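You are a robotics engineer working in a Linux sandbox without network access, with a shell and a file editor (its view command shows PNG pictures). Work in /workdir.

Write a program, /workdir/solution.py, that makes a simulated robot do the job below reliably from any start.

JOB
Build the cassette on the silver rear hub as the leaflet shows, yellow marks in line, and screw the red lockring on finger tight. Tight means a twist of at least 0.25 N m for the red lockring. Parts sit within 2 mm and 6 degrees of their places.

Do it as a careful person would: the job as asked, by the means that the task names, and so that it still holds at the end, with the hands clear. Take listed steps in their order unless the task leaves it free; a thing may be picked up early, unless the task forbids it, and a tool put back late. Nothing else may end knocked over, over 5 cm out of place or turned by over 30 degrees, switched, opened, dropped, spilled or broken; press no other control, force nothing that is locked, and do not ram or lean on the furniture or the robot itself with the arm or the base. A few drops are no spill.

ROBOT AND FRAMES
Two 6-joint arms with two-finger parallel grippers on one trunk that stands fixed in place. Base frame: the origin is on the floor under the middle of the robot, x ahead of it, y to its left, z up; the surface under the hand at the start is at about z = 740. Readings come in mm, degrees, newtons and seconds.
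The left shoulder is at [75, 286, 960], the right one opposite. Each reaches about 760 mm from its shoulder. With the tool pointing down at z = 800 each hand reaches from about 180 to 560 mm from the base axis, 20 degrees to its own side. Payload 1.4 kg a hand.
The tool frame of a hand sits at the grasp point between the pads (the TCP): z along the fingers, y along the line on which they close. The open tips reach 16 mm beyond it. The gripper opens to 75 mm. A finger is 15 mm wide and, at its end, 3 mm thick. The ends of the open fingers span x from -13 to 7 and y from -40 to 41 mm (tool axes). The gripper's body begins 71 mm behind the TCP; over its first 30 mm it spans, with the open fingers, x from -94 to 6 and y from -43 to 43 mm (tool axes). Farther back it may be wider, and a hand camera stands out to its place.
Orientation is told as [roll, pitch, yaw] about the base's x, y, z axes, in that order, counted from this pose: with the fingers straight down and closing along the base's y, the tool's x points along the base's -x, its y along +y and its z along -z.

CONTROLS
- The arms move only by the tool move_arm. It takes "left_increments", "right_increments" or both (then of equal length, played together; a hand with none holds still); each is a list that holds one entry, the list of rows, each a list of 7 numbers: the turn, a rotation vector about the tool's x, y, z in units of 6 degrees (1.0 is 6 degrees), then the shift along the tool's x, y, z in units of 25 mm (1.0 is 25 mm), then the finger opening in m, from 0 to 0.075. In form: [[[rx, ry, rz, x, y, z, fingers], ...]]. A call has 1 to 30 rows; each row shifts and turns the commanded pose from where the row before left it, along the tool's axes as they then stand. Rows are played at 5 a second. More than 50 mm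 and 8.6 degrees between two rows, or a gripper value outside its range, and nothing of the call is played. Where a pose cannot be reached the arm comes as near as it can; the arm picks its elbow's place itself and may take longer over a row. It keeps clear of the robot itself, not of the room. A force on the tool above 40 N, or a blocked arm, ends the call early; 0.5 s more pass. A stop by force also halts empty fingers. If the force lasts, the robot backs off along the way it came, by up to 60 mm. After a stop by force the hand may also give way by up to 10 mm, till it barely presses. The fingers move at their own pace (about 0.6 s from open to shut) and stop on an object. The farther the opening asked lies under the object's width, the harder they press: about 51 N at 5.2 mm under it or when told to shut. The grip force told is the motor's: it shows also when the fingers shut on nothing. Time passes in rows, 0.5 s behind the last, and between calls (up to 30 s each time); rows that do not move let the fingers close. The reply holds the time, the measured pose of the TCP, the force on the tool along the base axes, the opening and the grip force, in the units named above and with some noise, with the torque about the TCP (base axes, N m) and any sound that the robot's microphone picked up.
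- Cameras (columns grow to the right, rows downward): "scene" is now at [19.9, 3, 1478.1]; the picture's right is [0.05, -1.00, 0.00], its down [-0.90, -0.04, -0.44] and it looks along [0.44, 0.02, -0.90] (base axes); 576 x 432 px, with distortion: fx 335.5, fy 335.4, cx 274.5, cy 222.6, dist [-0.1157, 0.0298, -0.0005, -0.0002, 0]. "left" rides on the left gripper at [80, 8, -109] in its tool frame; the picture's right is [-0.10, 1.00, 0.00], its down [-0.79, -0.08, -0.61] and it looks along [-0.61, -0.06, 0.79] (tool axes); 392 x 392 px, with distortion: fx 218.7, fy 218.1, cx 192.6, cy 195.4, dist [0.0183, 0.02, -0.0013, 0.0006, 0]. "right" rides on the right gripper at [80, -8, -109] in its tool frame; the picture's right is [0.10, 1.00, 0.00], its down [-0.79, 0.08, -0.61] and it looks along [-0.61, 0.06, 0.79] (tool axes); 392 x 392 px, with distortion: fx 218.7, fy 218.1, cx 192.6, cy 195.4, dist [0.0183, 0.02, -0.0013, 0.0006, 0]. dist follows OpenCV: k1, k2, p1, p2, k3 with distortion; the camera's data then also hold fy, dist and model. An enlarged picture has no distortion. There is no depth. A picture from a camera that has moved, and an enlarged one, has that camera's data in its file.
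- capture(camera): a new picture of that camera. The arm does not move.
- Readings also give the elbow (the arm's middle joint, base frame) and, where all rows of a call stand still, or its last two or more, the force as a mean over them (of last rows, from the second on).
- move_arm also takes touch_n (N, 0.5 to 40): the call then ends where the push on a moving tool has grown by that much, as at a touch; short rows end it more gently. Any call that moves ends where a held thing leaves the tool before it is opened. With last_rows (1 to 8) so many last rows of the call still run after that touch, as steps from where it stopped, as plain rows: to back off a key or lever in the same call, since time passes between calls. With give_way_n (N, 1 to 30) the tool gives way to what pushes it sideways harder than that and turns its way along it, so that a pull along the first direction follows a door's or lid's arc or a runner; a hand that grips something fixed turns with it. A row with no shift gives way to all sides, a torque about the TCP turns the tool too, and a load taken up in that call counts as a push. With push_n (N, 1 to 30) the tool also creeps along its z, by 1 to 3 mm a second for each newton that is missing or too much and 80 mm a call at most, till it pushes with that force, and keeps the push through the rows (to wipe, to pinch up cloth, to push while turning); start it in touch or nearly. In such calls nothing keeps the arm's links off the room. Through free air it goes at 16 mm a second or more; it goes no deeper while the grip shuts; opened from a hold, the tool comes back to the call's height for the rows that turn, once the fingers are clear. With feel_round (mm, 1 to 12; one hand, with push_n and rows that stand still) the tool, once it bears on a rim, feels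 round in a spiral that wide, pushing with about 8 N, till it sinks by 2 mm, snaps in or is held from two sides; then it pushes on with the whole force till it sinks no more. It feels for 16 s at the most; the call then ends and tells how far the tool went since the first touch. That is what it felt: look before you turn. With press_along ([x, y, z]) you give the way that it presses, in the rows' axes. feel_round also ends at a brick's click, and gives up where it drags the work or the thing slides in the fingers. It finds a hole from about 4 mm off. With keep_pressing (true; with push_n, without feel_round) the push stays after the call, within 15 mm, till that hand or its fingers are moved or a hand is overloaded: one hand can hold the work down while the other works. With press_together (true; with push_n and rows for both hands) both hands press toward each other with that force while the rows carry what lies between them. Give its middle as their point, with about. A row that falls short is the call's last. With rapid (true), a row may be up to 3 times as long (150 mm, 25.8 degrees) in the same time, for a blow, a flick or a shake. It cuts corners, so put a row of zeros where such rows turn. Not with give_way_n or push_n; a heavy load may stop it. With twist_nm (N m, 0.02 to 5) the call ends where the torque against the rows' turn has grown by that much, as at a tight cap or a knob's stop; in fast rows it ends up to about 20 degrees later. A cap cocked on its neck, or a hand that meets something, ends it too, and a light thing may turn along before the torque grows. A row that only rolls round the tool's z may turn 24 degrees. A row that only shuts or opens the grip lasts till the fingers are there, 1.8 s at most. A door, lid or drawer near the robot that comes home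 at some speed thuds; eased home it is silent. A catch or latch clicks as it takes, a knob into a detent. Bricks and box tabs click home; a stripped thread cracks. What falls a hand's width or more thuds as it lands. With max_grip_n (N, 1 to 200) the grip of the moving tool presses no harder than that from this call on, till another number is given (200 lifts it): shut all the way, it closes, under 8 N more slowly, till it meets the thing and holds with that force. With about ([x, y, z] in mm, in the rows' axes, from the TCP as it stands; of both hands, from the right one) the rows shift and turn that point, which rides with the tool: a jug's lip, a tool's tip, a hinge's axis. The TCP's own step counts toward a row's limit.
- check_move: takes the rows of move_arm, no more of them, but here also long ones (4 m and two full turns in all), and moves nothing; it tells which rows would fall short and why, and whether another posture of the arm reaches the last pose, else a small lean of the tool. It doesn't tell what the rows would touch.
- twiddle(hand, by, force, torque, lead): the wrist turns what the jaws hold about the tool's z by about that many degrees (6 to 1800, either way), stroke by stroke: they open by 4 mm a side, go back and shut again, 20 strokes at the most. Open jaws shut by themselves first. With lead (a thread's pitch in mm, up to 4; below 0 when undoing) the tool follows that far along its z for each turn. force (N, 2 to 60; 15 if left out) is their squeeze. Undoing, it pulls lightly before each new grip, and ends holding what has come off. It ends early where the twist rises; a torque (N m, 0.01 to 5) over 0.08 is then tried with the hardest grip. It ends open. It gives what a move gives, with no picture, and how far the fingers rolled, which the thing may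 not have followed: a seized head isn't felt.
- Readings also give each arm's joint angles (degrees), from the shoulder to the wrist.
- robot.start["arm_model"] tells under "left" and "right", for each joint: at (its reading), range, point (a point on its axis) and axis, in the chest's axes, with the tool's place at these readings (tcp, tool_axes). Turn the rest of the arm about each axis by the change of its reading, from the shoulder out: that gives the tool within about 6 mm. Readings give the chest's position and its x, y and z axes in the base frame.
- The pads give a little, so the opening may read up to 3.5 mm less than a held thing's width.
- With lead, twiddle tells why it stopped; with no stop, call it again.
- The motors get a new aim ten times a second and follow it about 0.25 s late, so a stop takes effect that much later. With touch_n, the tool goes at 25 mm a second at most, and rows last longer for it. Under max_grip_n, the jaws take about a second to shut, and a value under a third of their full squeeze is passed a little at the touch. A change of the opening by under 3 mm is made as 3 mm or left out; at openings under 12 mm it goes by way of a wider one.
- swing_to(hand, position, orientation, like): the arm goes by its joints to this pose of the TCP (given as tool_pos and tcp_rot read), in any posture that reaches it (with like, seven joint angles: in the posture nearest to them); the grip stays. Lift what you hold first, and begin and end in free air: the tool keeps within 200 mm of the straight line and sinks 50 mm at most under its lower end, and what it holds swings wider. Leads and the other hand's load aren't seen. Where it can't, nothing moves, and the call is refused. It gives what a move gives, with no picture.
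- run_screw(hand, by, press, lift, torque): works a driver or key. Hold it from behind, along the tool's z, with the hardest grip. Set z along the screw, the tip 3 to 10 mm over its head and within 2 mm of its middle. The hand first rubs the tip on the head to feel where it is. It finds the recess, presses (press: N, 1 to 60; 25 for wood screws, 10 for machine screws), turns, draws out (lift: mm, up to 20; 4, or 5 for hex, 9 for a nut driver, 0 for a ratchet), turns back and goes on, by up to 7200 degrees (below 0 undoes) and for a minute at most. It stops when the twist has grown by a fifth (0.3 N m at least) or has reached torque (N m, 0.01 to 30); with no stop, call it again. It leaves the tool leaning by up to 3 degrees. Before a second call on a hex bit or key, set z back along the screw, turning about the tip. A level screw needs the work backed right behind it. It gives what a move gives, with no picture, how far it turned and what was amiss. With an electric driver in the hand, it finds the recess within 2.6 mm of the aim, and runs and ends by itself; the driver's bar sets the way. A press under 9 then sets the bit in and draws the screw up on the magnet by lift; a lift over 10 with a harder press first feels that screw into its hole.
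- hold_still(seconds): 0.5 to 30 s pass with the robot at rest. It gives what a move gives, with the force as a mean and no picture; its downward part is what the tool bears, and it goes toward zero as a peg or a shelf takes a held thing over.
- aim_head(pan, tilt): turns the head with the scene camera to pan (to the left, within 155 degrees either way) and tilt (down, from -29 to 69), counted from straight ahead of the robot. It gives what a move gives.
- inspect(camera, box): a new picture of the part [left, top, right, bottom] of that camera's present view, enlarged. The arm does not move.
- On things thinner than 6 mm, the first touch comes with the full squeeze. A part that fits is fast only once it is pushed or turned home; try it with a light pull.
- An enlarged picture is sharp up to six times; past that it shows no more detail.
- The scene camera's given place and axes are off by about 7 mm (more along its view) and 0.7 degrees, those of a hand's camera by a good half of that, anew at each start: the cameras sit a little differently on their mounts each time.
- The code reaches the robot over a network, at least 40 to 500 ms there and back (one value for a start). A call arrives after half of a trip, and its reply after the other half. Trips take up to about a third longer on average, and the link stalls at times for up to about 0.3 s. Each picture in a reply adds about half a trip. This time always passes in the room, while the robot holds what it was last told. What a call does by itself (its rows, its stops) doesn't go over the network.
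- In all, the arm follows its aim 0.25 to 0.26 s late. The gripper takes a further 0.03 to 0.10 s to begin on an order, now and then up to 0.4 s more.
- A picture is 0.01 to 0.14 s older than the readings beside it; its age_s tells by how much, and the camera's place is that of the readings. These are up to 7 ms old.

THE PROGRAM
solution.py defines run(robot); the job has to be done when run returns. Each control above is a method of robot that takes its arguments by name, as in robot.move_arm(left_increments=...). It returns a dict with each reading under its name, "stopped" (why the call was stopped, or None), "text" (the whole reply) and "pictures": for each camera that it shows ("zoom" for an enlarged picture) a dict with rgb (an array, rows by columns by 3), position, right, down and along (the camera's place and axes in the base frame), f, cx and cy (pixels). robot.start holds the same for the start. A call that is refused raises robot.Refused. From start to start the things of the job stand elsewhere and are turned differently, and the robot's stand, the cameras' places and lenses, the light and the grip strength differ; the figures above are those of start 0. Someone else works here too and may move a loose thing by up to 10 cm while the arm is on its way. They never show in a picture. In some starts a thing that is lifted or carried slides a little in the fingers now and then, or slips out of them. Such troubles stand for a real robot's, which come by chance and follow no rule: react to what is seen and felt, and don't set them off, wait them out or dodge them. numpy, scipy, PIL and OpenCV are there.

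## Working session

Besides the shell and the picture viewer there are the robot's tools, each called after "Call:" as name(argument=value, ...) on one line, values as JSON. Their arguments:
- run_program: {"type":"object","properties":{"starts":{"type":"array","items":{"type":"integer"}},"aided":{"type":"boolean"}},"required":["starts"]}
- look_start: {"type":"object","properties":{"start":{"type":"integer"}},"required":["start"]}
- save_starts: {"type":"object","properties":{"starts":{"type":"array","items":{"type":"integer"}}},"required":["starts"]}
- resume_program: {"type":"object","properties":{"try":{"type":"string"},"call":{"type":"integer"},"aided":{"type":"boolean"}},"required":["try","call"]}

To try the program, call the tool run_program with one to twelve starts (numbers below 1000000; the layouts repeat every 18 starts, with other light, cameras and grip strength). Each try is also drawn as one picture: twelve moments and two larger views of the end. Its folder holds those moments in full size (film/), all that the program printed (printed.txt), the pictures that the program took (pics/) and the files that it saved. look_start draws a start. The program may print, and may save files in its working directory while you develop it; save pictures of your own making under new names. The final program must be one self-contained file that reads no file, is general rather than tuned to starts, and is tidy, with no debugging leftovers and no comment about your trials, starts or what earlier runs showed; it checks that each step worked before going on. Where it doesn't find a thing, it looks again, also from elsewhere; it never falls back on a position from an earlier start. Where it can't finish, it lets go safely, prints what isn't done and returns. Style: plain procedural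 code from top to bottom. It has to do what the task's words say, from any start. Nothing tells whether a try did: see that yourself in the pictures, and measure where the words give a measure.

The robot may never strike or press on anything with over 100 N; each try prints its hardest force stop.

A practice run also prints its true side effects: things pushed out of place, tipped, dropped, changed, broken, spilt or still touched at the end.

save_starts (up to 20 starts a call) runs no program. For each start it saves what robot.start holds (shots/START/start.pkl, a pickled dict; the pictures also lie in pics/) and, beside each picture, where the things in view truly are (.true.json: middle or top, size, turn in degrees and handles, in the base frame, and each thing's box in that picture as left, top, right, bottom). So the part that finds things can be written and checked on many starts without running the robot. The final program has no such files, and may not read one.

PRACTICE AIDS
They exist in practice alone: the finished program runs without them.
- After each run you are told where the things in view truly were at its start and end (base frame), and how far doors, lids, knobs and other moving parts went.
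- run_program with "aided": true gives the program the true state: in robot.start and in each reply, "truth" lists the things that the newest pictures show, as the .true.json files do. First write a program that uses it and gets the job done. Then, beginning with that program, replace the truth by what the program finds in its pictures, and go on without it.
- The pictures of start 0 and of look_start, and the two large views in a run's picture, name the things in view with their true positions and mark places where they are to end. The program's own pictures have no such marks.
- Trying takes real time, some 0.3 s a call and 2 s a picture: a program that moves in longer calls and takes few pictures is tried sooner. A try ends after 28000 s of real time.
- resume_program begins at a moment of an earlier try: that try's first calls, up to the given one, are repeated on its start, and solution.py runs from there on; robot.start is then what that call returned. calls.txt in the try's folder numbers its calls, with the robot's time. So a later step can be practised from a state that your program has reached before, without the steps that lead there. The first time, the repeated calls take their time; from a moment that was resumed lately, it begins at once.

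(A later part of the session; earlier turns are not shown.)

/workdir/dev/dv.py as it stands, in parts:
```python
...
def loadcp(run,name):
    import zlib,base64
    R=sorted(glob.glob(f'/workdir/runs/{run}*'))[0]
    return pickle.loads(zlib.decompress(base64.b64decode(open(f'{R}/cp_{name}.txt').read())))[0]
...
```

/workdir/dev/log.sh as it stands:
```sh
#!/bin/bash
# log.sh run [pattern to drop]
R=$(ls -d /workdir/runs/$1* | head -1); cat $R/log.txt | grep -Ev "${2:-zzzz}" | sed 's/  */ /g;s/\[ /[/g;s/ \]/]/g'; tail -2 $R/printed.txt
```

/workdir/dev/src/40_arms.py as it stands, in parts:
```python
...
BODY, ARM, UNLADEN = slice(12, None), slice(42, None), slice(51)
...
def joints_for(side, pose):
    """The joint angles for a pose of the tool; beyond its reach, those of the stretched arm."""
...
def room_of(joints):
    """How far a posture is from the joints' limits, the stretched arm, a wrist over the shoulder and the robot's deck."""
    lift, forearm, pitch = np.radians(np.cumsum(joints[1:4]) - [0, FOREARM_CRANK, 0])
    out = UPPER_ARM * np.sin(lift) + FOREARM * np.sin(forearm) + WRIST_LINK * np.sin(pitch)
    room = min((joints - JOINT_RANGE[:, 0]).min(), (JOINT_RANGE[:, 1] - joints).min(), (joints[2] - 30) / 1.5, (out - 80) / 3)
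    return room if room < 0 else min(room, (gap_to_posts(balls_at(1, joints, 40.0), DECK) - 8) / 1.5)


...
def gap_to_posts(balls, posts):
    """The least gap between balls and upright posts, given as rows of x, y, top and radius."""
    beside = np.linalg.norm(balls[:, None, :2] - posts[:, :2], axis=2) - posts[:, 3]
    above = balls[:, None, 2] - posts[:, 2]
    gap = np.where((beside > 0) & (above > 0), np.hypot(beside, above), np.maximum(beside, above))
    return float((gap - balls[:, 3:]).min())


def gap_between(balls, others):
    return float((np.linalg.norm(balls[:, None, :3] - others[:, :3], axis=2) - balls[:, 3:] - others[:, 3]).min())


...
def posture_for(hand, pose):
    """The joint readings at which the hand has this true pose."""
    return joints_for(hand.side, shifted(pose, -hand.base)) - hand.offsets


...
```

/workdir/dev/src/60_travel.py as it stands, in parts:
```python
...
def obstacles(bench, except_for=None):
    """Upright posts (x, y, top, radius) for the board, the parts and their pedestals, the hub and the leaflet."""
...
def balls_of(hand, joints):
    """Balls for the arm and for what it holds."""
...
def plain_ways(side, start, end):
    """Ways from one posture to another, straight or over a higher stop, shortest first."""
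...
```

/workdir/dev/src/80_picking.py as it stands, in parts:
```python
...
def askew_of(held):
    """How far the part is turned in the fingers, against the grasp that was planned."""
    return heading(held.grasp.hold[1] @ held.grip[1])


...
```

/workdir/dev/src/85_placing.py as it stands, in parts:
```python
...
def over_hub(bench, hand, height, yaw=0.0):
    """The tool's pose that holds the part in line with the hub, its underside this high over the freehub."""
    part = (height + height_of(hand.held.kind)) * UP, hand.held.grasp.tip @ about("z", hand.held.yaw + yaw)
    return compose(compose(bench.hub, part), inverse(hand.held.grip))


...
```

Call:
run_program(starts=[77,78,79,80,81,82,83,84,86,87,88,89], aided=true)

```text
start 77: the program ran to its end; ended at 1501 s after 797 calls; force stops 0; side effects: none; picture: runs/045_start77/film.png
truly, at the start (base frame, mm): twenty-eight-tooth sprocket middle [450.0, 320.0, 770.0], turned -78.0 degrees; black spacer ring middle [275.0, -130.0, 772.0], turned -90.0 degrees; twenty-four-tooth sprocket middle [455.0, 165.0, 770.0], turned -105.0 degrees; black spacer ring middle [275.0, -205.0, 772.0], turned -90.0 degrees; twenty-one-tooth sprocket middle [290.0, 330.0, 770.0], turned -70.0 degrees; black spacer ring middle [275.0, -280.0, 772.0], turned -90.0 degrees; nineteen-tooth sprocket middle [305.0, 205.0, 770.0], turned -98.0 degrees; black spacer ring middle [360.0, -130.0, 772.0], turned -90.0 degrees; seventeen-tooth sprocket middle [465.0, -145.0, 770.0], turned -76.0 degrees; black spacer ring middle [360.0, -205.0, 772.0], turned -90.0 degrees; fifteen-tooth sprocket middle [290.0, 95.0, 770.0], turned -108.0 degrees; black spacer ring middle [360.0, -280.0, 772.0], turned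 -90.0 degrees; thirteen-tooth sprocket middle [470.0, -340.0, 770.0], turned -81.0 degrees; eleven-tooth sprocket middle [470.0, -248.0, 771.0], turned -102.0 degrees; red lockring middle [325.0, -355.0, 766.0], turned -90.0 degrees; cassette job board middle [375.0, -5.0, 756.0], turned -90.0 degrees
truly, at the end (base frame, mm): twenty-eight-tooth sprocket middle [436.0, -5.0, 848.0], turned -90.0 degrees; black spacer ring middle [436.0, -5.0, 855.0], turned -91.0 degrees; twenty-four-tooth sprocket middle [436.0, -5.0, 853.0], turned -91.0 degrees; black spacer ring middle [435.0, -5.0, 864.0], turned -90.0 degrees; twenty-one-tooth sprocket middle [435.0, -5.0, 857.0], turned -91.0 degrees; black spacer ring middle [435.0, -5.0, 874.0], turned -90.0 degrees; nineteen-tooth sprocket middle [435.0, -5.0, 862.0], turned -91.0 degrees; black spacer ring middle [436.0, -5.0, 850.0], turned -91.0 degrees; seventeen-tooth sprocket middle [435.0, -5.0, 867.0], turned -91.0 degrees; black spacer ring middle [436.0, -5.0, 860.0], turned -91.0 degrees; fifteen-tooth sprocket middle [436.0, -5.0, 871.0], turned -91.0 degrees; black spacer ring middle [435.0, -5.0, 869.0], turned -91.0 degrees; thirteen-tooth sprocket middle [435.0, -5.0, 876.0], turned -91.0 degrees; eleven-tooth sprocket middle [436.0, -5.0, 879.0], turned -91.0 degrees; red lockring middle [435.0, -5.0, 881.0], turned -150.0 degrees
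The cassette is built and the lockring is tight.

start 78: the program ran to its end; ended at 1792 s after 798 calls; force stops 0; side effects: none; picture: runs/045_start78/film.png
truly, at the start (base frame, mm): twenty-eight-tooth sprocket middle [550.0, 270.0, 770.0], turned -78.0 degrees; black spacer ring middle [375.0, -180.0, 772.0], turned -90.0 degrees; twenty-four-tooth sprocket middle [555.0, 115.0, 770.0], turned -105.0 degrees; black spacer ring middle [375.0, -255.0, 772.0], turned -90.0 degrees; twenty-one-tooth sprocket middle [390.0, 280.0, 770.0], turned -70.0 degrees; black spacer ring middle [375.0, -330.0, 772.0], turned -90.0 degrees; nineteen-tooth sprocket middle [405.0, 155.0, 770.0], turned -98.0 degrees; black spacer ring middle [460.0, -180.0, 772.0], turned -90.0 degrees; seventeen-tooth sprocket middle [565.0, -195.0, 770.0], turned -76.0 degrees; black spacer ring middle [460.0, -255.0, 772.0], turned -90.0 degrees; fifteen-tooth sprocket middle [390.0, 45.0, 770.0], turned -108.0 degrees; black spacer ring middle [460.0, -330.0, 772.0], turned -90.0 degrees; thirteen-tooth sprocket middle [570.0, -390.0, 770.0], turned -81.0 degrees; eleven-tooth sprocket middle [570.0, -298.0, 771.0], turned -102.0 degrees; red lockring middle [425.0, -405.0, 766.0], turned -90.0 degrees
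truly, at the end (base frame, mm): twenty-eight-tooth sprocket middle [536.0, -55.0, 848.0], turned -90.0 degrees; twenty-four-tooth sprocket middle [536.0, -55.0, 853.0], turned -91.0 degrees; twenty-one-tooth sprocket middle [536.0, -55.0, 857.0], turned -91.0 degrees; black spacer ring middle [536.0, -55.0, 874.0], turned -89.0 degrees; nineteen-tooth sprocket middle [536.0, -55.0, 862.0], turned -91.0 degrees; seventeen-tooth sprocket middle [536.0, -55.0, 867.0], turned -91.0 degrees; fifteen-tooth sprocket middle [536.0, -55.0, 871.0], turned -91.0 degrees; thirteen-tooth sprocket middle [536.0, -55.0, 876.0], turned -91.0 degrees; eleven-tooth sprocket middle [536.0, -55.0, 879.0], turned -91.0 degrees; red lockring middle [536.0, -55.0, 881.0], turned -148.0 degrees
The cassette is built and the lockring is tight.

start 79: the program ran to its end; ended at 1521 s after 782 calls; force stops 0; side effects: none; picture: runs/045_start79/film.png
truly, at the start (base frame, mm): twenty-eight-tooth sprocket middle [500.0, 270.0, 770.0], turned -78.0 degrees; black spacer ring middle [325.0, -180.0, 772.0], turned -90.0 degrees; twenty-four-tooth sprocket middle [505.0, 115.0, 770.0], turned -105.0 degrees; black spacer ring middle [325.0, -255.0, 772.0], turned -90.0 degrees; twenty-one-tooth sprocket middle [340.0, 280.0, 770.0], turned -70.0 degrees; black spacer ring middle [325.0, -330.0, 772.0], turned -90.0 degrees; nineteen-tooth sprocket middle [355.0, 155.0, 770.0], turned -98.0 degrees; black spacer ring middle [410.0, -180.0, 772.0], turned -90.0 degrees; seventeen-tooth sprocket middle [515.0, -195.0, 770.0], turned -76.0 degrees; black spacer ring middle [410.0, -255.0, 772.0], turned -90.0 degrees; fifteen-tooth sprocket middle [340.0, 45.0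, 770.0], turned -108.0 degrees; black spacer ring middle [410.0, -330.0, 772.0], turned -90.0 degrees; thirteen-tooth sprocket middle [520.0, -390.0, 770.0], turned -81.0 degrees; eleven-tooth sprocket middle [520.0, -298.0, 771.0], turned -102.0 degrees; red lockring middle [375.0, -405.0, 766.0], turned -90.0 degrees; cassette job board middle [425.0, -55.0, 756.0], turned -90.0 degrees
truly, at the end (base frame, mm): twenty-eight-tooth sprocket middle [485.0, -55.0, 848.0], turned -90.0 degrees; black spacer ring middle [485.0, -55.0, 855.0], turned -89.0 degrees; twenty-four-tooth sprocket middle [485.0, -55.0, 853.0], turned -90.0 degrees; black spacer ring middle [485.0, -55.0, 864.0], turned -90.0 degrees; twenty-one-tooth sprocket middle [485.0, -55.0, 857.0], turned -91.0 degrees; black spacer ring middle [485.0, -55.0, 874.0], turned -89.0 degrees; nineteen-tooth sprocket middle [485.0, -55.0, 862.0], turned -91.0 degrees; black spacer ring middle [485.0, -55.0, 850.0], turned -90.0 degrees; seventeen-tooth sprocket middle [485.0, -55.0, 867.0], turned -91.0 degrees; black spacer ring middle [485.0, -55.0, 860.0], turned -90.0 degrees; fifteen-tooth sprocket middle [485.0, -55.0, 871.0], turned -91.0 degrees; black spacer ring middle [485.0, -55.0, 869.0], turned -89.0 degrees; thirteen-tooth sprocket middle [485.0, -55.0, 876.0], turned -91.0 degrees; eleven-tooth sprocket middle [485.0, -55.0, 879.0], turned -91.0 degrees; red lockring middle [485.0, -55.0, 881.0], turned -143.0 degrees
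The cassette is built and the lockring is tight.

start 80: the program ran to its end; ended at 1623 s after 851 calls; force stops 0; side effects: none; picture: runs/045_start80/film.png
truly, at the start (base frame, mm): twenty-eight-tooth sprocket middle [550.0, 370.0, 770.0], turned -78.0 degrees; black spacer ring middle [375.0, -80.0, 772.0], turned -90.0 degrees; twenty-four-tooth sprocket middle [555.0, 215.0, 770.0], turned -105.0 degrees; black spacer ring middle [375.0, -155.0, 772.0], turned -90.0 degrees; twenty-one-tooth sprocket middle [390.0, 380.0, 770.0], turned -70.0 degrees; black spacer ring middle [375.0, -230.0, 772.0], turned -90.0 degrees; nineteen-tooth sprocket middle [405.0, 255.0, 770.0], turned -98.0 degrees; black spacer ring middle [460.0, -80.0, 772.0], turned -90.0 degrees; seventeen-tooth sprocket middle [565.0, -95.0, 770.0], turned -76.0 degrees; black spacer ring middle [460.0, -155.0, 772.0], turned -90.0 degrees; fifteen-tooth sprocket middle [390.0, 145.0, 770.0], turned -108.0 degrees; black spacer ring middle [460.0, -230.0, 772.0], turned -90.0 degrees; thirteen-tooth sprocket middle [570.0, -290.0, 770.0], turned -81.0 degrees; eleven-tooth sprocket middle [570.0, -198.0, 771.0], turned -102.0 degrees; red lockring middle [425.0, -305.0, 766.0], turned -90.0 degrees; cassette job board middle [475.0, 45.0, 756.0], turned -90.0 degrees
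truly, at the end (base frame, mm): twenty-eight-tooth sprocket middle [535.0, 45.0, 848.0], turned -90.0 degrees; black spacer ring middle [535.0, 45.0, 855.0], turned -91.0 degrees; twenty-four-tooth sprocket middle [535.0, 45.0, 853.0], turned -91.0 degrees; black spacer ring middle [535.0, 45.0, 864.0], turned -91.0 degrees; twenty-one-tooth sprocket middle [535.0, 45.0, 857.0], turned -91.0 degrees; black spacer ring middle [535.0, 45.0, 874.0], turned -91.0 degrees; nineteen-tooth sprocket middle [535.0, 45.0, 862.0], turned -91.0 degrees; black spacer ring middle [535.0, 45.0, 850.0], turned -91.0 degrees; seventeen-tooth sprocket middle [535.0, 45.0, 867.0], turned -91.0 degrees; black spacer ring middle [535.0, 45.0, 860.0], turned -91.0 degrees; fifteen-tooth sprocket middle [535.0, 45.0, 871.0], turned -91.0 degrees; black spacer ring middle [535.0, 45.0, 869.0], turned -91.0 degrees; thirteen-tooth sprocket middle [535.0, 45.0, 876.0], turned -91.0 degrees; eleven-tooth sprocket middle [535.0, 45.0, 879.0], turned -91.0 degrees; red lockring middle [535.0, 45.0, 881.0], turned -144.0 degrees
Looking again, because the 11-tooth sprocket doesn't go onto the splines.
The cassette is built and the lockring is tight.

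start 81: the program ran to its end; ended at 418 s after 248 calls; force stops 0; side effects: none; picture: runs/045_start81/film.png
truly, at the start (base frame, mm): twenty-eight-tooth sprocket middle [550.0, 320.0, 770.0], turned -78.0 degrees; black spacer ring middle [375.0, -130.0, 772.0], turned -90.0 degrees; twenty-four-tooth sprocket middle [555.0, 165.0, 770.0], turned -105.0 degrees; black spacer ring middle [375.0, -205.0, 772.0], turned -90.0 degrees; twenty-one-tooth sprocket middle [390.0, 330.0, 770.0], turned -70.0 degrees; black spacer ring middle [375.0, -280.0, 772.0], turned -90.0 degrees; nineteen-tooth sprocket middle [405.0, 205.0, 770.0], turned -98.0 degrees; black spacer ring middle [460.0, -130.0, 772.0], turned -90.0 degrees; seventeen-tooth sprocket middle [565.0, -145.0, 770.0], turned -76.0 degrees; black spacer ring middle [460.0, -205.0, 772.0], turned -90.0 degrees; fifteen-tooth sprocket middle [390.0, 95.0, 770.0], turned -108.0 degrees; black spacer ring middle [460.0, -280.0, 772.0], turned -90.0 degrees; thirteen-tooth sprocket middle [570.0, -340.0, 770.0], turned -81.0 degrees; eleven-tooth sprocket middle [570.0, -248.0, 771.0], turned -102.0 degrees; red lockring middle [425.0, -355.0, 766.0], turned -90.0 degrees; cassette job board middle [475.0, -5.0, 756.0], turned -90.0 degrees
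truly, at the end (base frame, mm): twenty-eight-tooth sprocket middle [535.0, -4.0, 848.0], turned -90.0 degrees; black spacer ring middle [375.0, -130.0, 772.0], turned -90.0 degrees; twenty-four-tooth sprocket middle [559.0, 165.0, 771.0], turned -103.0 degrees; black spacer ring middle [375.0, -205.0, 772.0], turned -90.0 degrees; twenty-one-tooth sprocket middle [390.0, 330.0, 770.0], turned -70.0 degrees; black spacer ring middle [375.0, -280.0, 772.0], turned -90.0 degrees; nineteen-tooth sprocket middle [405.0, 205.0, 770.0], turned -98.0 degrees; black spacer ring middle [535.0, -5.0, 850.0], turned -91.0 degrees; seventeen-tooth sprocket middle [565.0, -145.0, 770.0], turned -76.0 degrees; black spacer ring middle [460.0, -205.0, 772.0], turned -90.0 degrees; fifteen-tooth sprocket middle [390.0, 95.0, 770.0], turned -108.0 degrees; black spacer ring middle [460.0, -280.0, 772.0], turned -90.0 degrees; thirteen-tooth sprocket middle [570.0, -340.0, 770.0], turned -81.0 degrees; eleven-tooth sprocket middle [570.0, -248.0, 771.0], turned -102.0 degrees; red lockring middle [425.0, -355.0, 766.0], turned -90.0 degrees
Looking again, because there is no free way for the left arm.
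Looking again, because there is no free way for the left arm.
Looking again, because there is no free way for the left arm.
Stopped, because there is no free way for the left arm. Not done: putting on the 24-tooth sprocket, putting on the spacer, putting on the 21-tooth sprocket, putting on the spacer, putting on the 19-tooth sprocket, putting on the spacer, putting on the 17-tooth sprocket, putting on the spacer, putting on the 15-tooth sprocket, putting on the spacer, putting on the 13-tooth sprocket, putting on the 11-tooth sprocket, putting on the lockring, tightening the lockring.

start 82: the program ran to its end; ended at 1749 s after 965 calls; force stops 0; side effects: none; picture: runs/045_start82/film.png
truly, at the start (base frame, mm): twenty-eight-tooth sprocket middle [550.0, 370.0, 770.0], turned -78.0 degrees; black spacer ring middle [375.0, -80.0, 772.0], turned -90.0 degrees; twenty-four-tooth sprocket middle [555.0, 215.0, 770.0], turned -105.0 degrees; black spacer ring middle [375.0, -155.0, 772.0], turned -90.0 degrees; twenty-one-tooth sprocket middle [390.0, 380.0, 770.0], turned -70.0 degrees; black spacer ring middle [375.0, -230.0, 772.0], turned -90.0 degrees; nineteen-tooth sprocket middle [405.0, 255.0, 770.0], turned -98.0 degrees; black spacer ring middle [460.0, -80.0, 772.0], turned -90.0 degrees; seventeen-tooth sprocket middle [565.0, -95.0, 770.0], turned -76.0 degrees; black spacer ring middle [460.0, -155.0, 772.0], turned -90.0 degrees; fifteen-tooth sprocket middle [390.0, 145.0, 770.0], turned -108.0 degrees; black spacer ring middle [460.0, -230.0, 772.0], turned -90.0 degrees; thirteen-tooth sprocket middle [570.0, -290.0, 770.0], turned -81.0 degrees; eleven-tooth sprocket middle [570.0, -198.0, 771.0], turned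 -102.0 degrees; red lockring middle [425.0, -305.0, 766.0], turned -90.0 degrees; cassette job board middle [475.0, 45.0, 756.0], turned -90.0 degrees
truly, at the end (base frame, mm): twenty-eight-tooth sprocket middle [535.0, 45.0, 848.0], turned -90.0 degrees; black spacer ring middle [535.0, 45.0, 855.0], turned -90.0 degrees; twenty-four-tooth sprocket middle [535.0, 45.0, 853.0], turned -91.0 degrees; black spacer ring middle [535.0, 45.0, 864.0], turned -90.0 degrees; twenty-one-tooth sprocket middle [535.0, 45.0, 857.0], turned -91.0 degrees; black spacer ring middle [535.0, 45.0, 874.0], turned -89.0 degrees; nineteen-tooth sprocket middle [535.0, 45.0, 862.0], turned -91.0 degrees; black spacer ring middle [535.0, 45.0, 850.0], turned -90.0 degrees; seventeen-tooth sprocket middle [535.0, 45.0, 867.0], turned -91.0 degrees; black spacer ring middle [535.0, 45.0, 860.0], turned -89.0 degrees; fifteen-tooth sprocket middle [535.0, 45.0, 871.0], turned -91.0 degrees; black spacer ring middle [535.0, 45.0, 869.0], turned -91.0 degrees; thirteen-tooth sprocket middle [535.0, 45.0, 876.0], turned -90.0 degrees; eleven-tooth sprocket middle [535.0, 45.0, 879.0], turned -90.0 degrees; red lockring middle [535.0, 45.0, 881.0], turned -141.0 degrees
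Looking again, because the right arm was stopped in row 5 (right hand): the held thing left the tool; the commanded pose is now the measured one.
Looking again, because the 17-tooth sprocket is not where it was.
The cassette is built and the lockring is tight.

start 83: the program ran to its end; ended at 1792 s after 801 calls; force stops 0; side effects: none; picture: runs/045_start83/film.png
truly, at the start (base frame, mm): twenty-eight-tooth sprocket middle [500.0, 270.0, 770.0], turned -78.0 degrees; black spacer ring middle [325.0, -180.0, 772.0], turned -90.0 degrees; twenty-four-tooth sprocket middle [505.0, 115.0, 770.0], turned -105.0 degrees; black spacer ring middle [325.0, -255.0, 772.0], turned -90.0 degrees; twenty-one-tooth sprocket middle [340.0, 280.0, 770.0], turned -70.0 degrees; black spacer ring middle [325.0, -330.0, 772.0], turned -90.0 degrees; nineteen-tooth sprocket middle [355.0, 155.0, 770.0], turned -98.0 degrees; black spacer ring middle [410.0, -180.0, 772.0], turned -90.0 degrees; seventeen-tooth sprocket middle [515.0, -195.0, 770.0], turned -76.0 degrees; black spacer ring middle [410.0, -255.0, 772.0], turned -90.0 degrees; fifteen-tooth sprocket middle [340.0, 45.0, 770.0], turned -108.0 degrees; black spacer ring middle [410.0, -330.0, 772.0], turned -90.0 degrees; thirteen-tooth sprocket middle [520.0, -390.0, 770.0], turned -81.0 degrees; eleven-tooth sprocket middle [520.0, -298.0, 771.0], turned -102.0 degrees; red lockring middle [375.0, -405.0, 766.0], turned -90.0 degrees; cassette job board middle [425.0, -55.0, 756.0], turned -90.0 degrees
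truly, at the end (base frame, mm): twenty-eight-tooth sprocket middle [485.0, -55.0, 848.0], turned -90.0 degrees; black spacer ring middle [485.0, -55.0, 855.0], turned -90.0 degrees; twenty-four-tooth sprocket middle [485.0, -55.0, 853.0], turned -91.0 degrees; black spacer ring middle [485.0, -56.0, 864.0], turned -90.0 degrees; twenty-one-tooth sprocket middle [485.0, -55.0, 857.0], turned -91.0 degrees; black spacer ring middle [485.0, -55.0, 874.0], turned -90.0 degrees; nineteen-tooth sprocket middle [485.0, -55.0, 862.0], turned -91.0 degrees; black spacer ring middle [485.0, -55.0, 850.0], turned -88.0 degrees; seventeen-tooth sprocket middle [485.0, -55.0, 867.0], turned -91.0 degrees; black spacer ring middle [485.0, -55.0, 860.0], turned -90.0 degrees; fifteen-tooth sprocket middle [485.0, -55.0, 871.0], turned -91.0 degrees; black spacer ring middle [485.0, -55.0, 869.0], turned -90.0 degrees; thirteen-tooth sprocket middle [485.0, -55.0, 876.0], turned -91.0 degrees; eleven-tooth sprocket middle [485.0, -55.0, 879.0], turned -91.0 degrees; red lockring middle [485.0, -55.0, 881.0], turned -134.0 degrees
The cassette is built and the lockring is tight.

start 84: the program ran to its end; ended at 1435 s after 749 calls; force stops 0; side effects: none; picture: runs/045_start84/film.png
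truly, at the start (base frame, mm): twenty-eight-tooth sprocket middle [500.0, 220.0, 770.0], turned -78.0 degrees; black spacer ring middle [325.0, -230.0, 772.0], turned -90.0 degrees; twenty-four-tooth sprocket middle [505.0, 65.0, 770.0], turned -105.0 degrees; black spacer ring middle [325.0, -305.0, 772.0], turned -90.0 degrees; twenty-one-tooth sprocket middle [340.0, 230.0, 770.0], turned -70.0 degrees; black spacer ring middle [325.0, -380.0, 772.0], turned -90.0 degrees; nineteen-tooth sprocket middle [355.0, 105.0, 770.0], turned -98.0 degrees; black spacer ring middle [410.0, -230.0, 772.0], turned -90.0 degrees; seventeen-tooth sprocket middle [515.0, -245.0, 770.0], turned -76.0 degrees; black spacer ring middle [410.0, -305.0, 772.0], turned -90.0 degrees; fifteen-tooth sprocket middle [340.0, -5.0, 770.0], turned -108.0 degrees; black spacer ring middle [410.0, -380.0, 772.0], turned -90.0 degrees; thirteen-tooth sprocket middle [520.0, -440.0, 770.0], turned -81.0 degrees; eleven-tooth sprocket middle [520.0, -348.0, 771.0], turned -102.0 degrees; red lockring middle [375.0, -455.0, 766.0], turned -90.0 degrees; cassette job board middle [425.0, -105.0, 756.0], turned -90.0 degrees
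truly, at the end (base frame, mm): twenty-eight-tooth sprocket middle [485.0, -104.0, 848.0], turned -90.0 degrees; black spacer ring middle [485.0, -105.0, 855.0], turned -92.0 degrees; twenty-four-tooth sprocket middle [485.0, -104.0, 853.0], turned -91.0 degrees; twenty-one-tooth sprocket middle [485.0, -104.0, 857.0], turned -91.0 degrees; nineteen-tooth sprocket middle [485.0, -104.0, 862.0], turned -91.0 degrees; black spacer ring middle [485.0, -105.0, 850.0], turned -90.0 degrees; seventeen-tooth sprocket middle [485.0, -104.0, 867.0], turned -91.0 degrees; black spacer ring middle [485.0, -105.0, 860.0], turned -92.0 degrees; fifteen-tooth sprocket middle [485.0, -104.0, 871.0], turned -91.0 degrees; thirteen-tooth sprocket middle [485.0, -104.0, 876.0], turned -91.0 degrees; eleven-tooth sprocket middle [485.0, -104.0, 879.0], turned -91.0 degrees; red lockring middle [485.0, -104.0, 881.0], turned -151.0 degrees
The cassette is built and the lockring is tight.

start 86: the program ran to its end; ended at 1746 s after 903 calls; force stops 0; side effects: none; picture: runs/045_start86/film.png
truly, at the start (base frame, mm): twenty-eight-tooth sprocket middle [550.0, 270.0, 770.0], turned -78.0 degrees; black spacer ring middle [375.0, -180.0, 772.0], turned -90.0 degrees; twenty-four-tooth sprocket middle [555.0, 115.0, 770.0], turned -105.0 degrees; black spacer ring middle [375.0, -255.0, 772.0], turned -90.0 degrees; twenty-one-tooth sprocket middle [390.0, 280.0, 770.0], turned -70.0 degrees; black spacer ring middle [375.0, -330.0, 772.0], turned -90.0 degrees; nineteen-tooth sprocket middle [405.0, 155.0, 770.0], turned -98.0 degrees; black spacer ring middle [460.0, -180.0, 772.0], turned -90.0 degrees; seventeen-tooth sprocket middle [565.0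, -195.0, 770.0], turned -76.0 degrees; black spacer ring middle [460.0, -255.0, 772.0], turned -90.0 degrees; fifteen-tooth sprocket middle [390.0, 45.0, 770.0], turned -108.0 degrees; black spacer ring middle [460.0, -330.0, 772.0], turned -90.0 degrees; eleven-tooth sprocket middle [570.0, -298.0, 771.0], turned -102.0 degrees; red lockring middle [425.0, -405.0, 766.0], turned -90.0 degrees; cassette job board middle [475.0, -55.0, 756.0], turned -90.0 degrees; silver rear hub middle [535.0, -55.0, 819.0], turned -90.0 degrees
truly, at the end (base frame, mm): twenty-eight-tooth sprocket middle [535.0, -55.0, 848.0], turned -90.0 degrees; twenty-four-tooth sprocket middle [535.0, -55.0, 853.0], turned -91.0 degrees; twenty-one-tooth sprocket middle [535.0, -55.0, 857.0], turned -91.0 degrees; black spacer ring middle [535.0, -55.0, 874.0], turned -90.0 degrees; nineteen-tooth sprocket middle [535.0, -55.0, 862.0], turned -91.0 degrees; seventeen-tooth sprocket middle [535.0, -56.0, 867.0], turned -91.0 degrees; fifteen-tooth sprocket middle [535.0, -55.0, 871.0], turned -91.0 degrees; thirteen-tooth sprocket middle [535.0, -56.0, 876.0], turned -91.0 degrees; eleven-tooth sprocket middle [535.0, -55.0, 879.0], turned -91.0 degrees; red lockring middle [535.0, -55.0, 881.0], turned -145.0 degrees
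The cassette is built and the lockring is tight.

start 87: the program ran to its end; ended at 1479 s after 738 calls; force stops 0; side effects: none; picture: runs/045_start87/film.png
truly, at the start (base frame, mm): twenty-eight-tooth sprocket middle [450.0, 270.0, 770.0], turned -78.0 degrees; black spacer ring middle [275.0, -180.0, 772.0], turned -90.0 degrees; twenty-four-tooth sprocket middle [455.0, 115.0, 770.0], turned -105.0 degrees; black spacer ring middle [275.0, -255.0, 772.0], turned -90.0 degrees; twenty-one-tooth sprocket middle [290.0, 280.0, 770.0], turned -70.0 degrees; black spacer ring middle [275.0, -330.0, 772.0], turned -90.0 degrees; nineteen-tooth sprocket middle [305.0, 155.0, 770.0], turned -98.0 degrees; black spacer ring middle [360.0, -180.0, 772.0], turned -90.0 degrees; seventeen-tooth sprocket middle [465.0, -195.0, 770.0], turned -76.0 degrees; black spacer ring middle [360.0, -255.0, 772.0], turned -90.0 degrees; fifteen-tooth sprocket middle [290.0, 45.0, 770.0], turned -108.0 degrees; black spacer ring middle [360.0, -330.0, 772.0], turned -90.0 degrees; thirteen-tooth sprocket middle [470.0, -390.0, 770.0], turned -81.0 degrees; eleven-tooth sprocket middle [470.0, -298.0, 771.0], turned -102.0 degrees; red lockring middle [325.0, -405.0, 766.0], turned -90.0 degrees; cassette job board middle [375.0, -55.0, 756.0], turned -90.0 degrees
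truly, at the end (base frame, mm): twenty-eight-tooth sprocket middle [435.0, -55.0, 848.0], turned -90.0 degrees; black spacer ring middle [435.0, -55.0, 855.0], turned -92.0 degrees; twenty-four-tooth sprocket middle [435.0, -55.0, 853.0], turned -91.0 degrees; black spacer ring middle [435.0, -55.0, 864.0], turned -92.0 degrees; twenty-one-tooth sprocket middle [435.0, -55.0, 857.0], turned -91.0 degrees; nineteen-tooth sprocket middle [435.0, -55.0, 862.0], turned -91.0 degrees; black spacer ring middle [435.0, -55.0, 850.0], turned -89.0 degrees; seventeen-tooth sprocket middle [435.0, -55.0, 867.0], turned -91.0 degrees; black spacer ring middle [435.0, -55.0, 860.0], turned -90.0 degrees; fifteen-tooth sprocket middle [435.0, -55.0, 871.0], turned -91.0 degrees; black spacer ring middle [435.0, -55.0, 869.0], turned -92.0 degrees; thirteen-tooth sprocket middle [435.0, -55.0, 876.0], turned -91.0 degrees; eleven-tooth sprocket middle [435.0, -55.0, 879.0], turned -91.0 degrees; red lockring middle [435.0, -55.0, 881.0], turned -147.0 degrees
The cassette is built and the lockring is tight.

start 88: the program ran to its end; ended at 1882 s after 828 calls; force stops 0; side effects: none; picture: runs/045_start88/film.png
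truly, at the start (base frame, mm): twenty-eight-tooth sprocket middle [500.0, 220.0, 770.0], turned -78.0 degrees; black spacer ring middle [325.0, -230.0, 772.0], turned -90.0 degrees; twenty-four-tooth sprocket middle [505.0, 65.0, 770.0], turned -105.0 degrees; black spacer ring middle [325.0, -305.0, 772.0], turned -90.0 degrees; twenty-one-tooth sprocket middle [340.0, 230.0, 770.0], turned -70.0 degrees; black spacer ring middle [325.0, -380.0, 772.0], turned -90.0 degrees; nineteen-tooth sprocket middle [355.0, 105.0, 770.0], turned -98.0 degrees; black spacer ring middle [410.0, -230.0, 772.0], turned -90.0 degrees; seventeen-tooth sprocket middle [515.0, -245.0, 770.0], turned -76.0 degrees; black spacer ring middle [410.0, -305.0, 772.0], turned -90.0 degrees; fifteen-tooth sprocket middle [340.0, -5.0, 770.0], turned -108.0 degrees; black spacer ring middle [410.0, -380.0, 772.0], turned -90.0 degrees; thirteen-tooth sprocket middle [520.0, -440.0, 770.0], turned -81.0 degrees; eleven-tooth sprocket middle [520.0, -348.0, 771.0], turned -102.0 degrees; red lockring middle [375.0, -455.0, 766.0], turned -90.0 degrees; cassette job board middle [425.0, -105.0, 756.0], turned -90.0 degrees
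truly, at the end (base frame, mm): twenty-eight-tooth sprocket middle [485.0, -105.0, 848.0], turned -90.0 degrees; black spacer ring middle [485.0, -105.0, 855.0], turned -92.0 degrees; twenty-four-tooth sprocket middle [485.0, -105.0, 853.0], turned -91.0 degrees; black spacer ring middle [485.0, -105.0, 864.0], turned -94.0 degrees; twenty-one-tooth sprocket middle [485.0, -105.0, 857.0], turned -91.0 degrees; nineteen-tooth sprocket middle [485.0, -105.0, 862.0], turned -91.0 degrees; black spacer ring middle [485.0, -105.0, 850.0], turned -91.0 degrees; seventeen-tooth sprocket middle [485.0, -105.0, 867.0], turned -91.0 degrees; black spacer ring middle [485.0, -105.0, 860.0], turned -100.0 degrees; fifteen-tooth sprocket middle [485.0, -105.0, 871.0], turned -91.0 degrees; thirteen-tooth sprocket middle [485.0, -105.0, 876.0], turned -91.0 degrees; eleven-tooth sprocket middle [485.0, -105.0, 879.0], turned -91.0 degrees; red lockring middle [485.0, -105.0, 881.0], turned -155.0 degrees
The cassette is built and the lockring is tight.

start 89: the program ran to its end; ended at 1963 s after 987 calls; force stops 0; side effects: none; picture: runs/045_start89/film.png
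truly, at the start (base frame, mm): twenty-eight-tooth sprocket middle [550.0, 320.0, 770.0], turned -78.0 degrees; black spacer ring middle [375.0, -130.0, 772.0], turned -90.0 degrees; twenty-four-tooth sprocket middle [555.0, 165.0, 770.0], turned -105.0 degrees; black spacer ring middle [375.0, -205.0, 772.0], turned -90.0 degrees; twenty-one-tooth sprocket middle [390.0, 330.0, 770.0], turned -70.0 degrees; black spacer ring middle [375.0, -280.0, 772.0], turned -90.0 degrees; nineteen-tooth sprocket middle [405.0, 205.0, 770.0], turned -98.0 degrees; black spacer ring middle [460.0, -130.0, 772.0], turned -90.0 degrees; seventeen-tooth sprocket middle [565.0, -145.0, 770.0], turned -76.0 degrees; black spacer ring middle [460.0, -205.0, 772.0], turned -90.0 degrees; fifteen-tooth sprocket middle [390.0, 95.0, 770.0], turned -108.0 degrees; black spacer ring middle [460.0, -280.0, 772.0], turned -90.0 degrees; thirteen-tooth sprocket middle [570.0, -340.0, 770.0], turned -81.0 degrees; eleven-tooth sprocket middle [570.0, -248.0, 771.0], turned -102.0 degrees; red lockring middle [425.0, -355.0, 766.0], turned -90.0 degrees; cassette job board middle [475.0, -5.0, 756.0], turned -90.0 degrees
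truly, at the end (base frame, mm): twenty-eight-tooth sprocket middle [535.0, -5.0, 848.0], turned -90.0 degrees; black spacer ring middle [535.0, -5.0, 855.0], turned -89.0 degrees; twenty-four-tooth sprocket middle [535.0, -5.0, 853.0], turned -90.0 degrees; black spacer ring middle [535.0, -5.0, 864.0], turned -86.0 degrees; twenty-one-tooth sprocket middle [535.0, -5.0, 857.0], turned -91.0 degrees; black spacer ring middle [535.0, -5.0, 874.0], turned -89.0 degrees; nineteen-tooth sprocket middle [535.0, -5.0, 862.0], turned -91.0 degrees; black spacer ring middle [535.0, -5.0, 850.0], turned -88.0 degrees; seventeen-tooth sprocket middle [535.0, -5.0, 867.0], turned -91.0 degrees; black spacer ring middle [535.0, -5.0, 860.0], turned -89.0 degrees; fifteen-tooth sprocket middle [535.0, -5.0, 871.0], turned -91.0 degrees; black spacer ring middle [535.0, -5.0, 869.0], turned -89.0 degrees; thirteen-tooth sprocket middle [535.0, -5.0, 876.0], turned -91.0 degrees; eleven-tooth sprocket middle [535.0, -5.0, 879.0], turned -91.0 degrees; red lockring middle [535.0, -5.0, 881.0], turned -151.0 degrees
The cassette is built and the lockring is tight.
```

```bash
cd /workdir; dev/log.sh 045_start81 'found|TRUTH|hub scene' | sed -n '/PART 24/,$p' | cut -c1-150 | head -70
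```

```text
[120 219s] PART 24 left [17.6 5.5 0.9] 0.00
[123 227s] hub hand #59 0.78 [-1.8 -2.8 1. 0.3 0.5 -0.5]
[124 227s] hub hand #60 0.79 [0. 0.1 -0. 0. -0. 0.]
[126 234s] mark 0.00 0.00
[126 234s] sight #61 0.93 [-1.1 -5.1 -1.3 -1.5 -0.6 0.1]
[127 240s] settled [2.2 0.7 4.2 -0.4 -0.8 0.1]
[128 240s] sight #62 0.94 [0.2 0.6 0.5 -0.1 -0.1 0.1]
[129 244s] settled [-0.2 0.2 0.6 0.2 -0.3 -0.2]
[130 244s] sight #63 0.87 [-0.3 0.1 -0.1 0. -0. 0.]
[130 244s] close_in [0.5 -1.1 -0.1 -0.1 0.2 0.2]
[131 249s] settled [0.2 0.1 -0. -0.1 0.1 -0.]
[132 249s] sight #64 0.86 [0.4 0.4 0.2 0.1 -0.1 0.1]
[132 249s] close_in [0.5 -0.7 0.7 0.1 -0.1 0.1]
[133 253s] gripped 1.40
[134 255s] picked 1.40 [1. 0. -2.6]
[134 255s] TROUBLE there is no free way for the left arm
[135 255s] CHECKPOINT 2_1 135
[137 269s] settled [-1.6 -1.3 -2.9 -0.2 0.2 -0.1]
[139 278s] settled [-1.3 -0.3 -0.5 0.2 -0.1 0.2]
[151 279s] mark 0.00 0.00
[152 279s] mark 0.00 0.00
[153 279s] mark 0.00 0.00
[154 279s] mark 0.00 0.00
[155 279s] mark 0.00 0.00
[156 279s] mark 0.00 0.00
[165 279s] survey 12 [544. -4.8 896.2] -179.95 763.81
[168 296s] hub hand #66 0.79 [-2.6 0.7 0.4 0.2 0.4 -0.2]
[169 296s] hub hand #67 0.79 [0. 0.1 -0. 0. 0. 0.]
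[169 296s] TROUBLE there is no free way for the left arm
[170 296s] CHECKPOINT 2_2 170
[172 313s] settled [-0.5 0.4 0.8 -0.1 -0. 0.]
[184 314s] mark 0.00 0.00
[185 314s] mark 0.00 0.00
[186 314s] mark 0.00 0.00
[187 314s] mark 0.00 0.00
[188 314s] mark 0.00 0.00
[189 314s] mark 0.00 0.00
[198 314s] survey 12 [544.1 -4.8 896.] -179.97 763.81
[201 331s] hub hand #69 0.78 [-2.2 0.1 0.4 0.2 0.4 -0.2]
[202 331s] hub hand #70 0.80 [0.1 0.1 -0.1 0. -0. 0.]
[202 331s] TROUBLE there is no free way for the left arm
[203 331s] CHECKPOINT 2_3 203
[205 348s] settled [0.8 1.4 -0.7 0.1 0.1 0.]
[217 349s] mark 0.00 0.00
[218 349s] mark 0.00 0.00
[219 349s] mark 0.00 0.00
[220 349s] mark 0.00 0.00
[221 349s] mark 0.00 0.00
[222 349s] mark 0.00 0.00
[231 349s] survey 12 [544.2 -4.8 896.] -179.96 763.81
[234 366s] hub hand #72 0.79 [-2.5 0.3 0.3 0.1 0.4 -0.2]
[235 366s] hub hand #73 0.79 [0.1 0.1 -0. 0.1 0. 0.]
[235 366s] TROUBLE there is no free way for the left arm
[238 383s] settled [-0.5 -0.6 -0.8 0. -0.1 -0.4]
[240 394s] settled [-1.8 3.2 -4.3 0.6 1.1 -0.1]
[241 398s] settled [-0.3 -0.3 -0.6 0. 0.3 -0.]
[242 401s] settled [-0.4 0.7 -0.7 0.2 0.3 -0.2]
[248 418s] settled [-1.5 -0.4 -2.6 -0.3 -1.2 0.3]
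Looking again, because there is no free way for the left arm.
Stopped, because there is no free way for the left arm. Not done: putting on the 24-tooth sprocket, putting on the spacer, putting on the 21-tooth spr
```

```bash
cd /workdir/dev; cat > t24.py <<'E'
from dv import *
b=loadcp('045_start81','2_1'); h=b.hands['left']; o=b.hands['right']
print('offsets',h.offsets,h.base)
for j in b.grasp.postures: print(j.round(1),round(room_of(j),1))
h.held.yaw=askew_of(h.held)
start=joints_for(1,h.aim); end=posture_for(h,over_hub(b,h,36))
print('start',start,room_of(start),'end',end,room_of(end))
posts, others = obstacles(b), balls_of(o, joints_for(o.side, o.read))
def gaps(j):
    balls=balls_of(h,j); return np.array([gap_to_posts(balls,posts),gap_between(balls,others),gap_between(balls[UNLADEN],others[UNLADEN])])
print(gaps(start),gaps(end))
for w in plain_ways(1,start,end):
    G=np.array([gaps(j) for j in w]); R=np.array([room_of(j) for j in w])
    print(len(w),G.min(0),G.argmin(0),R.min().round(1),R.argmin())
E
python3 t24.py
```

```text
offsets [ 0.13 -0.77 -0.24  1.25 -0.32 -2.84] [12.04 -0.59  8.41]
[ 55.3  63.4  92.5 -66.7 155.9 -88.9] 21.3
[ 55.3  57.5  94.3 -62.6 155.9 -88.9] 22.1
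[ 55.3  67.2  90.9 -68.9 155.9 -88.9] 19.1
[ 59.2  66.5  92.9 -70.4 159.9 -89.1] 17.6
[ 30.   44.1 128.1 -45.2 111.1 -73. ] 42.8
[ 32.3  36.3 136.  -44.8 113.  -71.5] 39.0
[ 31.7  41.5 133.7 -47.8 112.5 -71.9] 40.2
[ 30.   31.6 128.7 -33.3 111.1 -73. ] 45.0
start [ 29.62  30.37 126.62 -31.07 110.44 -72.31] 45.68989298852655 end [ 55.56  57.27  94.42 -63.1  156.02 -88.32] 21.98369976023318
[ 29.22 177.54 177.54] [22.55 87.77 87.77]
11 [ 4.71 85.15 85.15] [5 8 8] 22.0 10
11 [ 4.71 85.15 85.15] [5 8 8] 22.0 10
11 [ 4.71 85.15 85.15] [5 8 8] 22.0 10
12 [-6.37 87.77 87.77] [ 6 11 11] 22.0 11
12 [22.55 67.13 67.13] [11  6  6] 22.0 11
12 [-6.38 87.77 87.77] [ 6 11 11] 22.0 11
12 [-6.38 87.77 87.77] [ 6 11 11] 22.0 11
12 [22.55 67.12 67.12] [11  6  6] 22.0 11
12 [13.59 81.48 81.48] [6 8 8] 22.0 11
12 [13.59 81.48 81.48] [6 8 8] 22.0 11
13 [-4.19 86.27 86.27] [7 9 9] 22.0 12
13 [-4.19 86.27 86.27] [7 9 9] 22.0 12
13 [11.03 47.14 47.14] [5 9 9] 22.0 10
13 [20.43 46.35 46.35] [5 9 9] 22.0 10
14 [22.55 39.07 39.07] [13  7  7] 22.0 13
14 [22.55 39.37 39.37] [13  7  7] 22.0 13
14 [22.55 67.15 67.15] [13  8  8] 22.0 13
14 [22.55 67.15 67.15] [13  8  8] 22.0 13
15 [12.84 71.69 71.69] [8 9 9] 22.0 14
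15 [12.84 71.69 71.69] [8 9 9] 22.0 14
18 [22.55 15.88 15.88] [17 10 10] 22.0 17
18 [22.55 55.32 55.32] [17 10 10] 22.0 17
18 [22.55 21.67 21.67] [17 10 10] 22.0 17
18 [22.55 49.17 49.17] [17 11 11] 22.0 17
18 [22.55 29.73 29.73] [17 12 12] 22.0 15
19 [22.55 28.59 28.59] [18 11 11] 22.0 16
```

```bash
cd /workdir/dev; cat plans.py fake.py; ls /workdir/runs | wc -l; ls /workdir/runs/045_start81 | grep -v fit_ | head -30
```

```text
exec(open('dev/dv.py').read()); exec(open('dev/fake.py').read())
def travel(b,h,p,o=None): h.read=h.aim=p
for hub in [HUBS[int(a)] for a in sys.argv[1:]]:
    b=fake(hub); out=[]; t=time.time()
    for kind in LEAFLET_ORDER:
        part=min((p for p in b.parts if p.kind==kind),key=lambda p:norm(p.pose[0]-b.hub[0]))
        try:
            g=plan_grasp(b,part); z=(b.hub[1]@g.hold[1])[:,2]
            s=f'{str(kind)[:2]}{g.hand.name[0]} {bearing(z):.0f}/{np.degrees(np.arccos(-(g.take[1])[2,2])):.0f}{"t"*(tilt_of(g.tip)>1)} r{g.info[0]:.0f} g{g.info[1]:.0f} s{g.info[2]:.1f}'
            try: go_and_watch(b,b.hands[OTHER[g.hand.name]],g.postures)
            except Trouble: s+=' NOWATCH'
        except Trouble: s=f'{kind} NONE'
        if kind!='spacer' or len(b.stack) in(1,11) or 'NO' in s: out.append(s)
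        b.parts=[p for p in b.parts if p is not part]; b.posts.append((*part.pose[0][:2],b.floor+25,21.5)); b.stack.append(kind)
    print(hub,round(time.time()-t),' | '.join(out),flush=True)
LAY={28:(15,325,-78),24:(20,170,-105),21:(-145,335,-70),19:(-130,210,-98),15:(-145,100,-108),17:(30,-140,-76),11:(35,-243,-102),13:(35,-335,-81)}
HUBS=[(435,-5),(485,-5),(435,-55),(485,95),(435,45),(535,-55),(485,-55),(535,45),(535,-5),(485,-105),(435,95)]
def fake(hub):
    b=new_bench(SimpleNamespace(start=pickle.load(open('shots/0/start.pkl','rb'))))
    b.hub=(np.array([*hub,880.]),about('z',180)); H=np.array([*hub,0.])
    b.parts=[SimpleNamespace(kind=N,pose=(H+(x,y,773.8 if N==11 else 770.8),about('z',a-90))) for N,(x,y,a) in LAY.items()]
    b.parts+=[SimpleNamespace(kind='spacer',pose=(H+(x,y,773.8),about('z',180))) for x in(-75,-160) for y in(-125,-200,-275)]
    b.parts+=[SimpleNamespace(kind='lockring',pose=(H+(-110,-350,771),about('z',180)))]
    b.floor=749
    return b
109
calls.txt
cp_0_0.txt
cp_1_0.txt
cp_2_0.txt
cp_2_1.txt
cp_2_2.txt
cp_2_3.txt
film
film.png
fit
log.txt
pairs.txt
pics
printed.txt
solution.py
texts.txt
```

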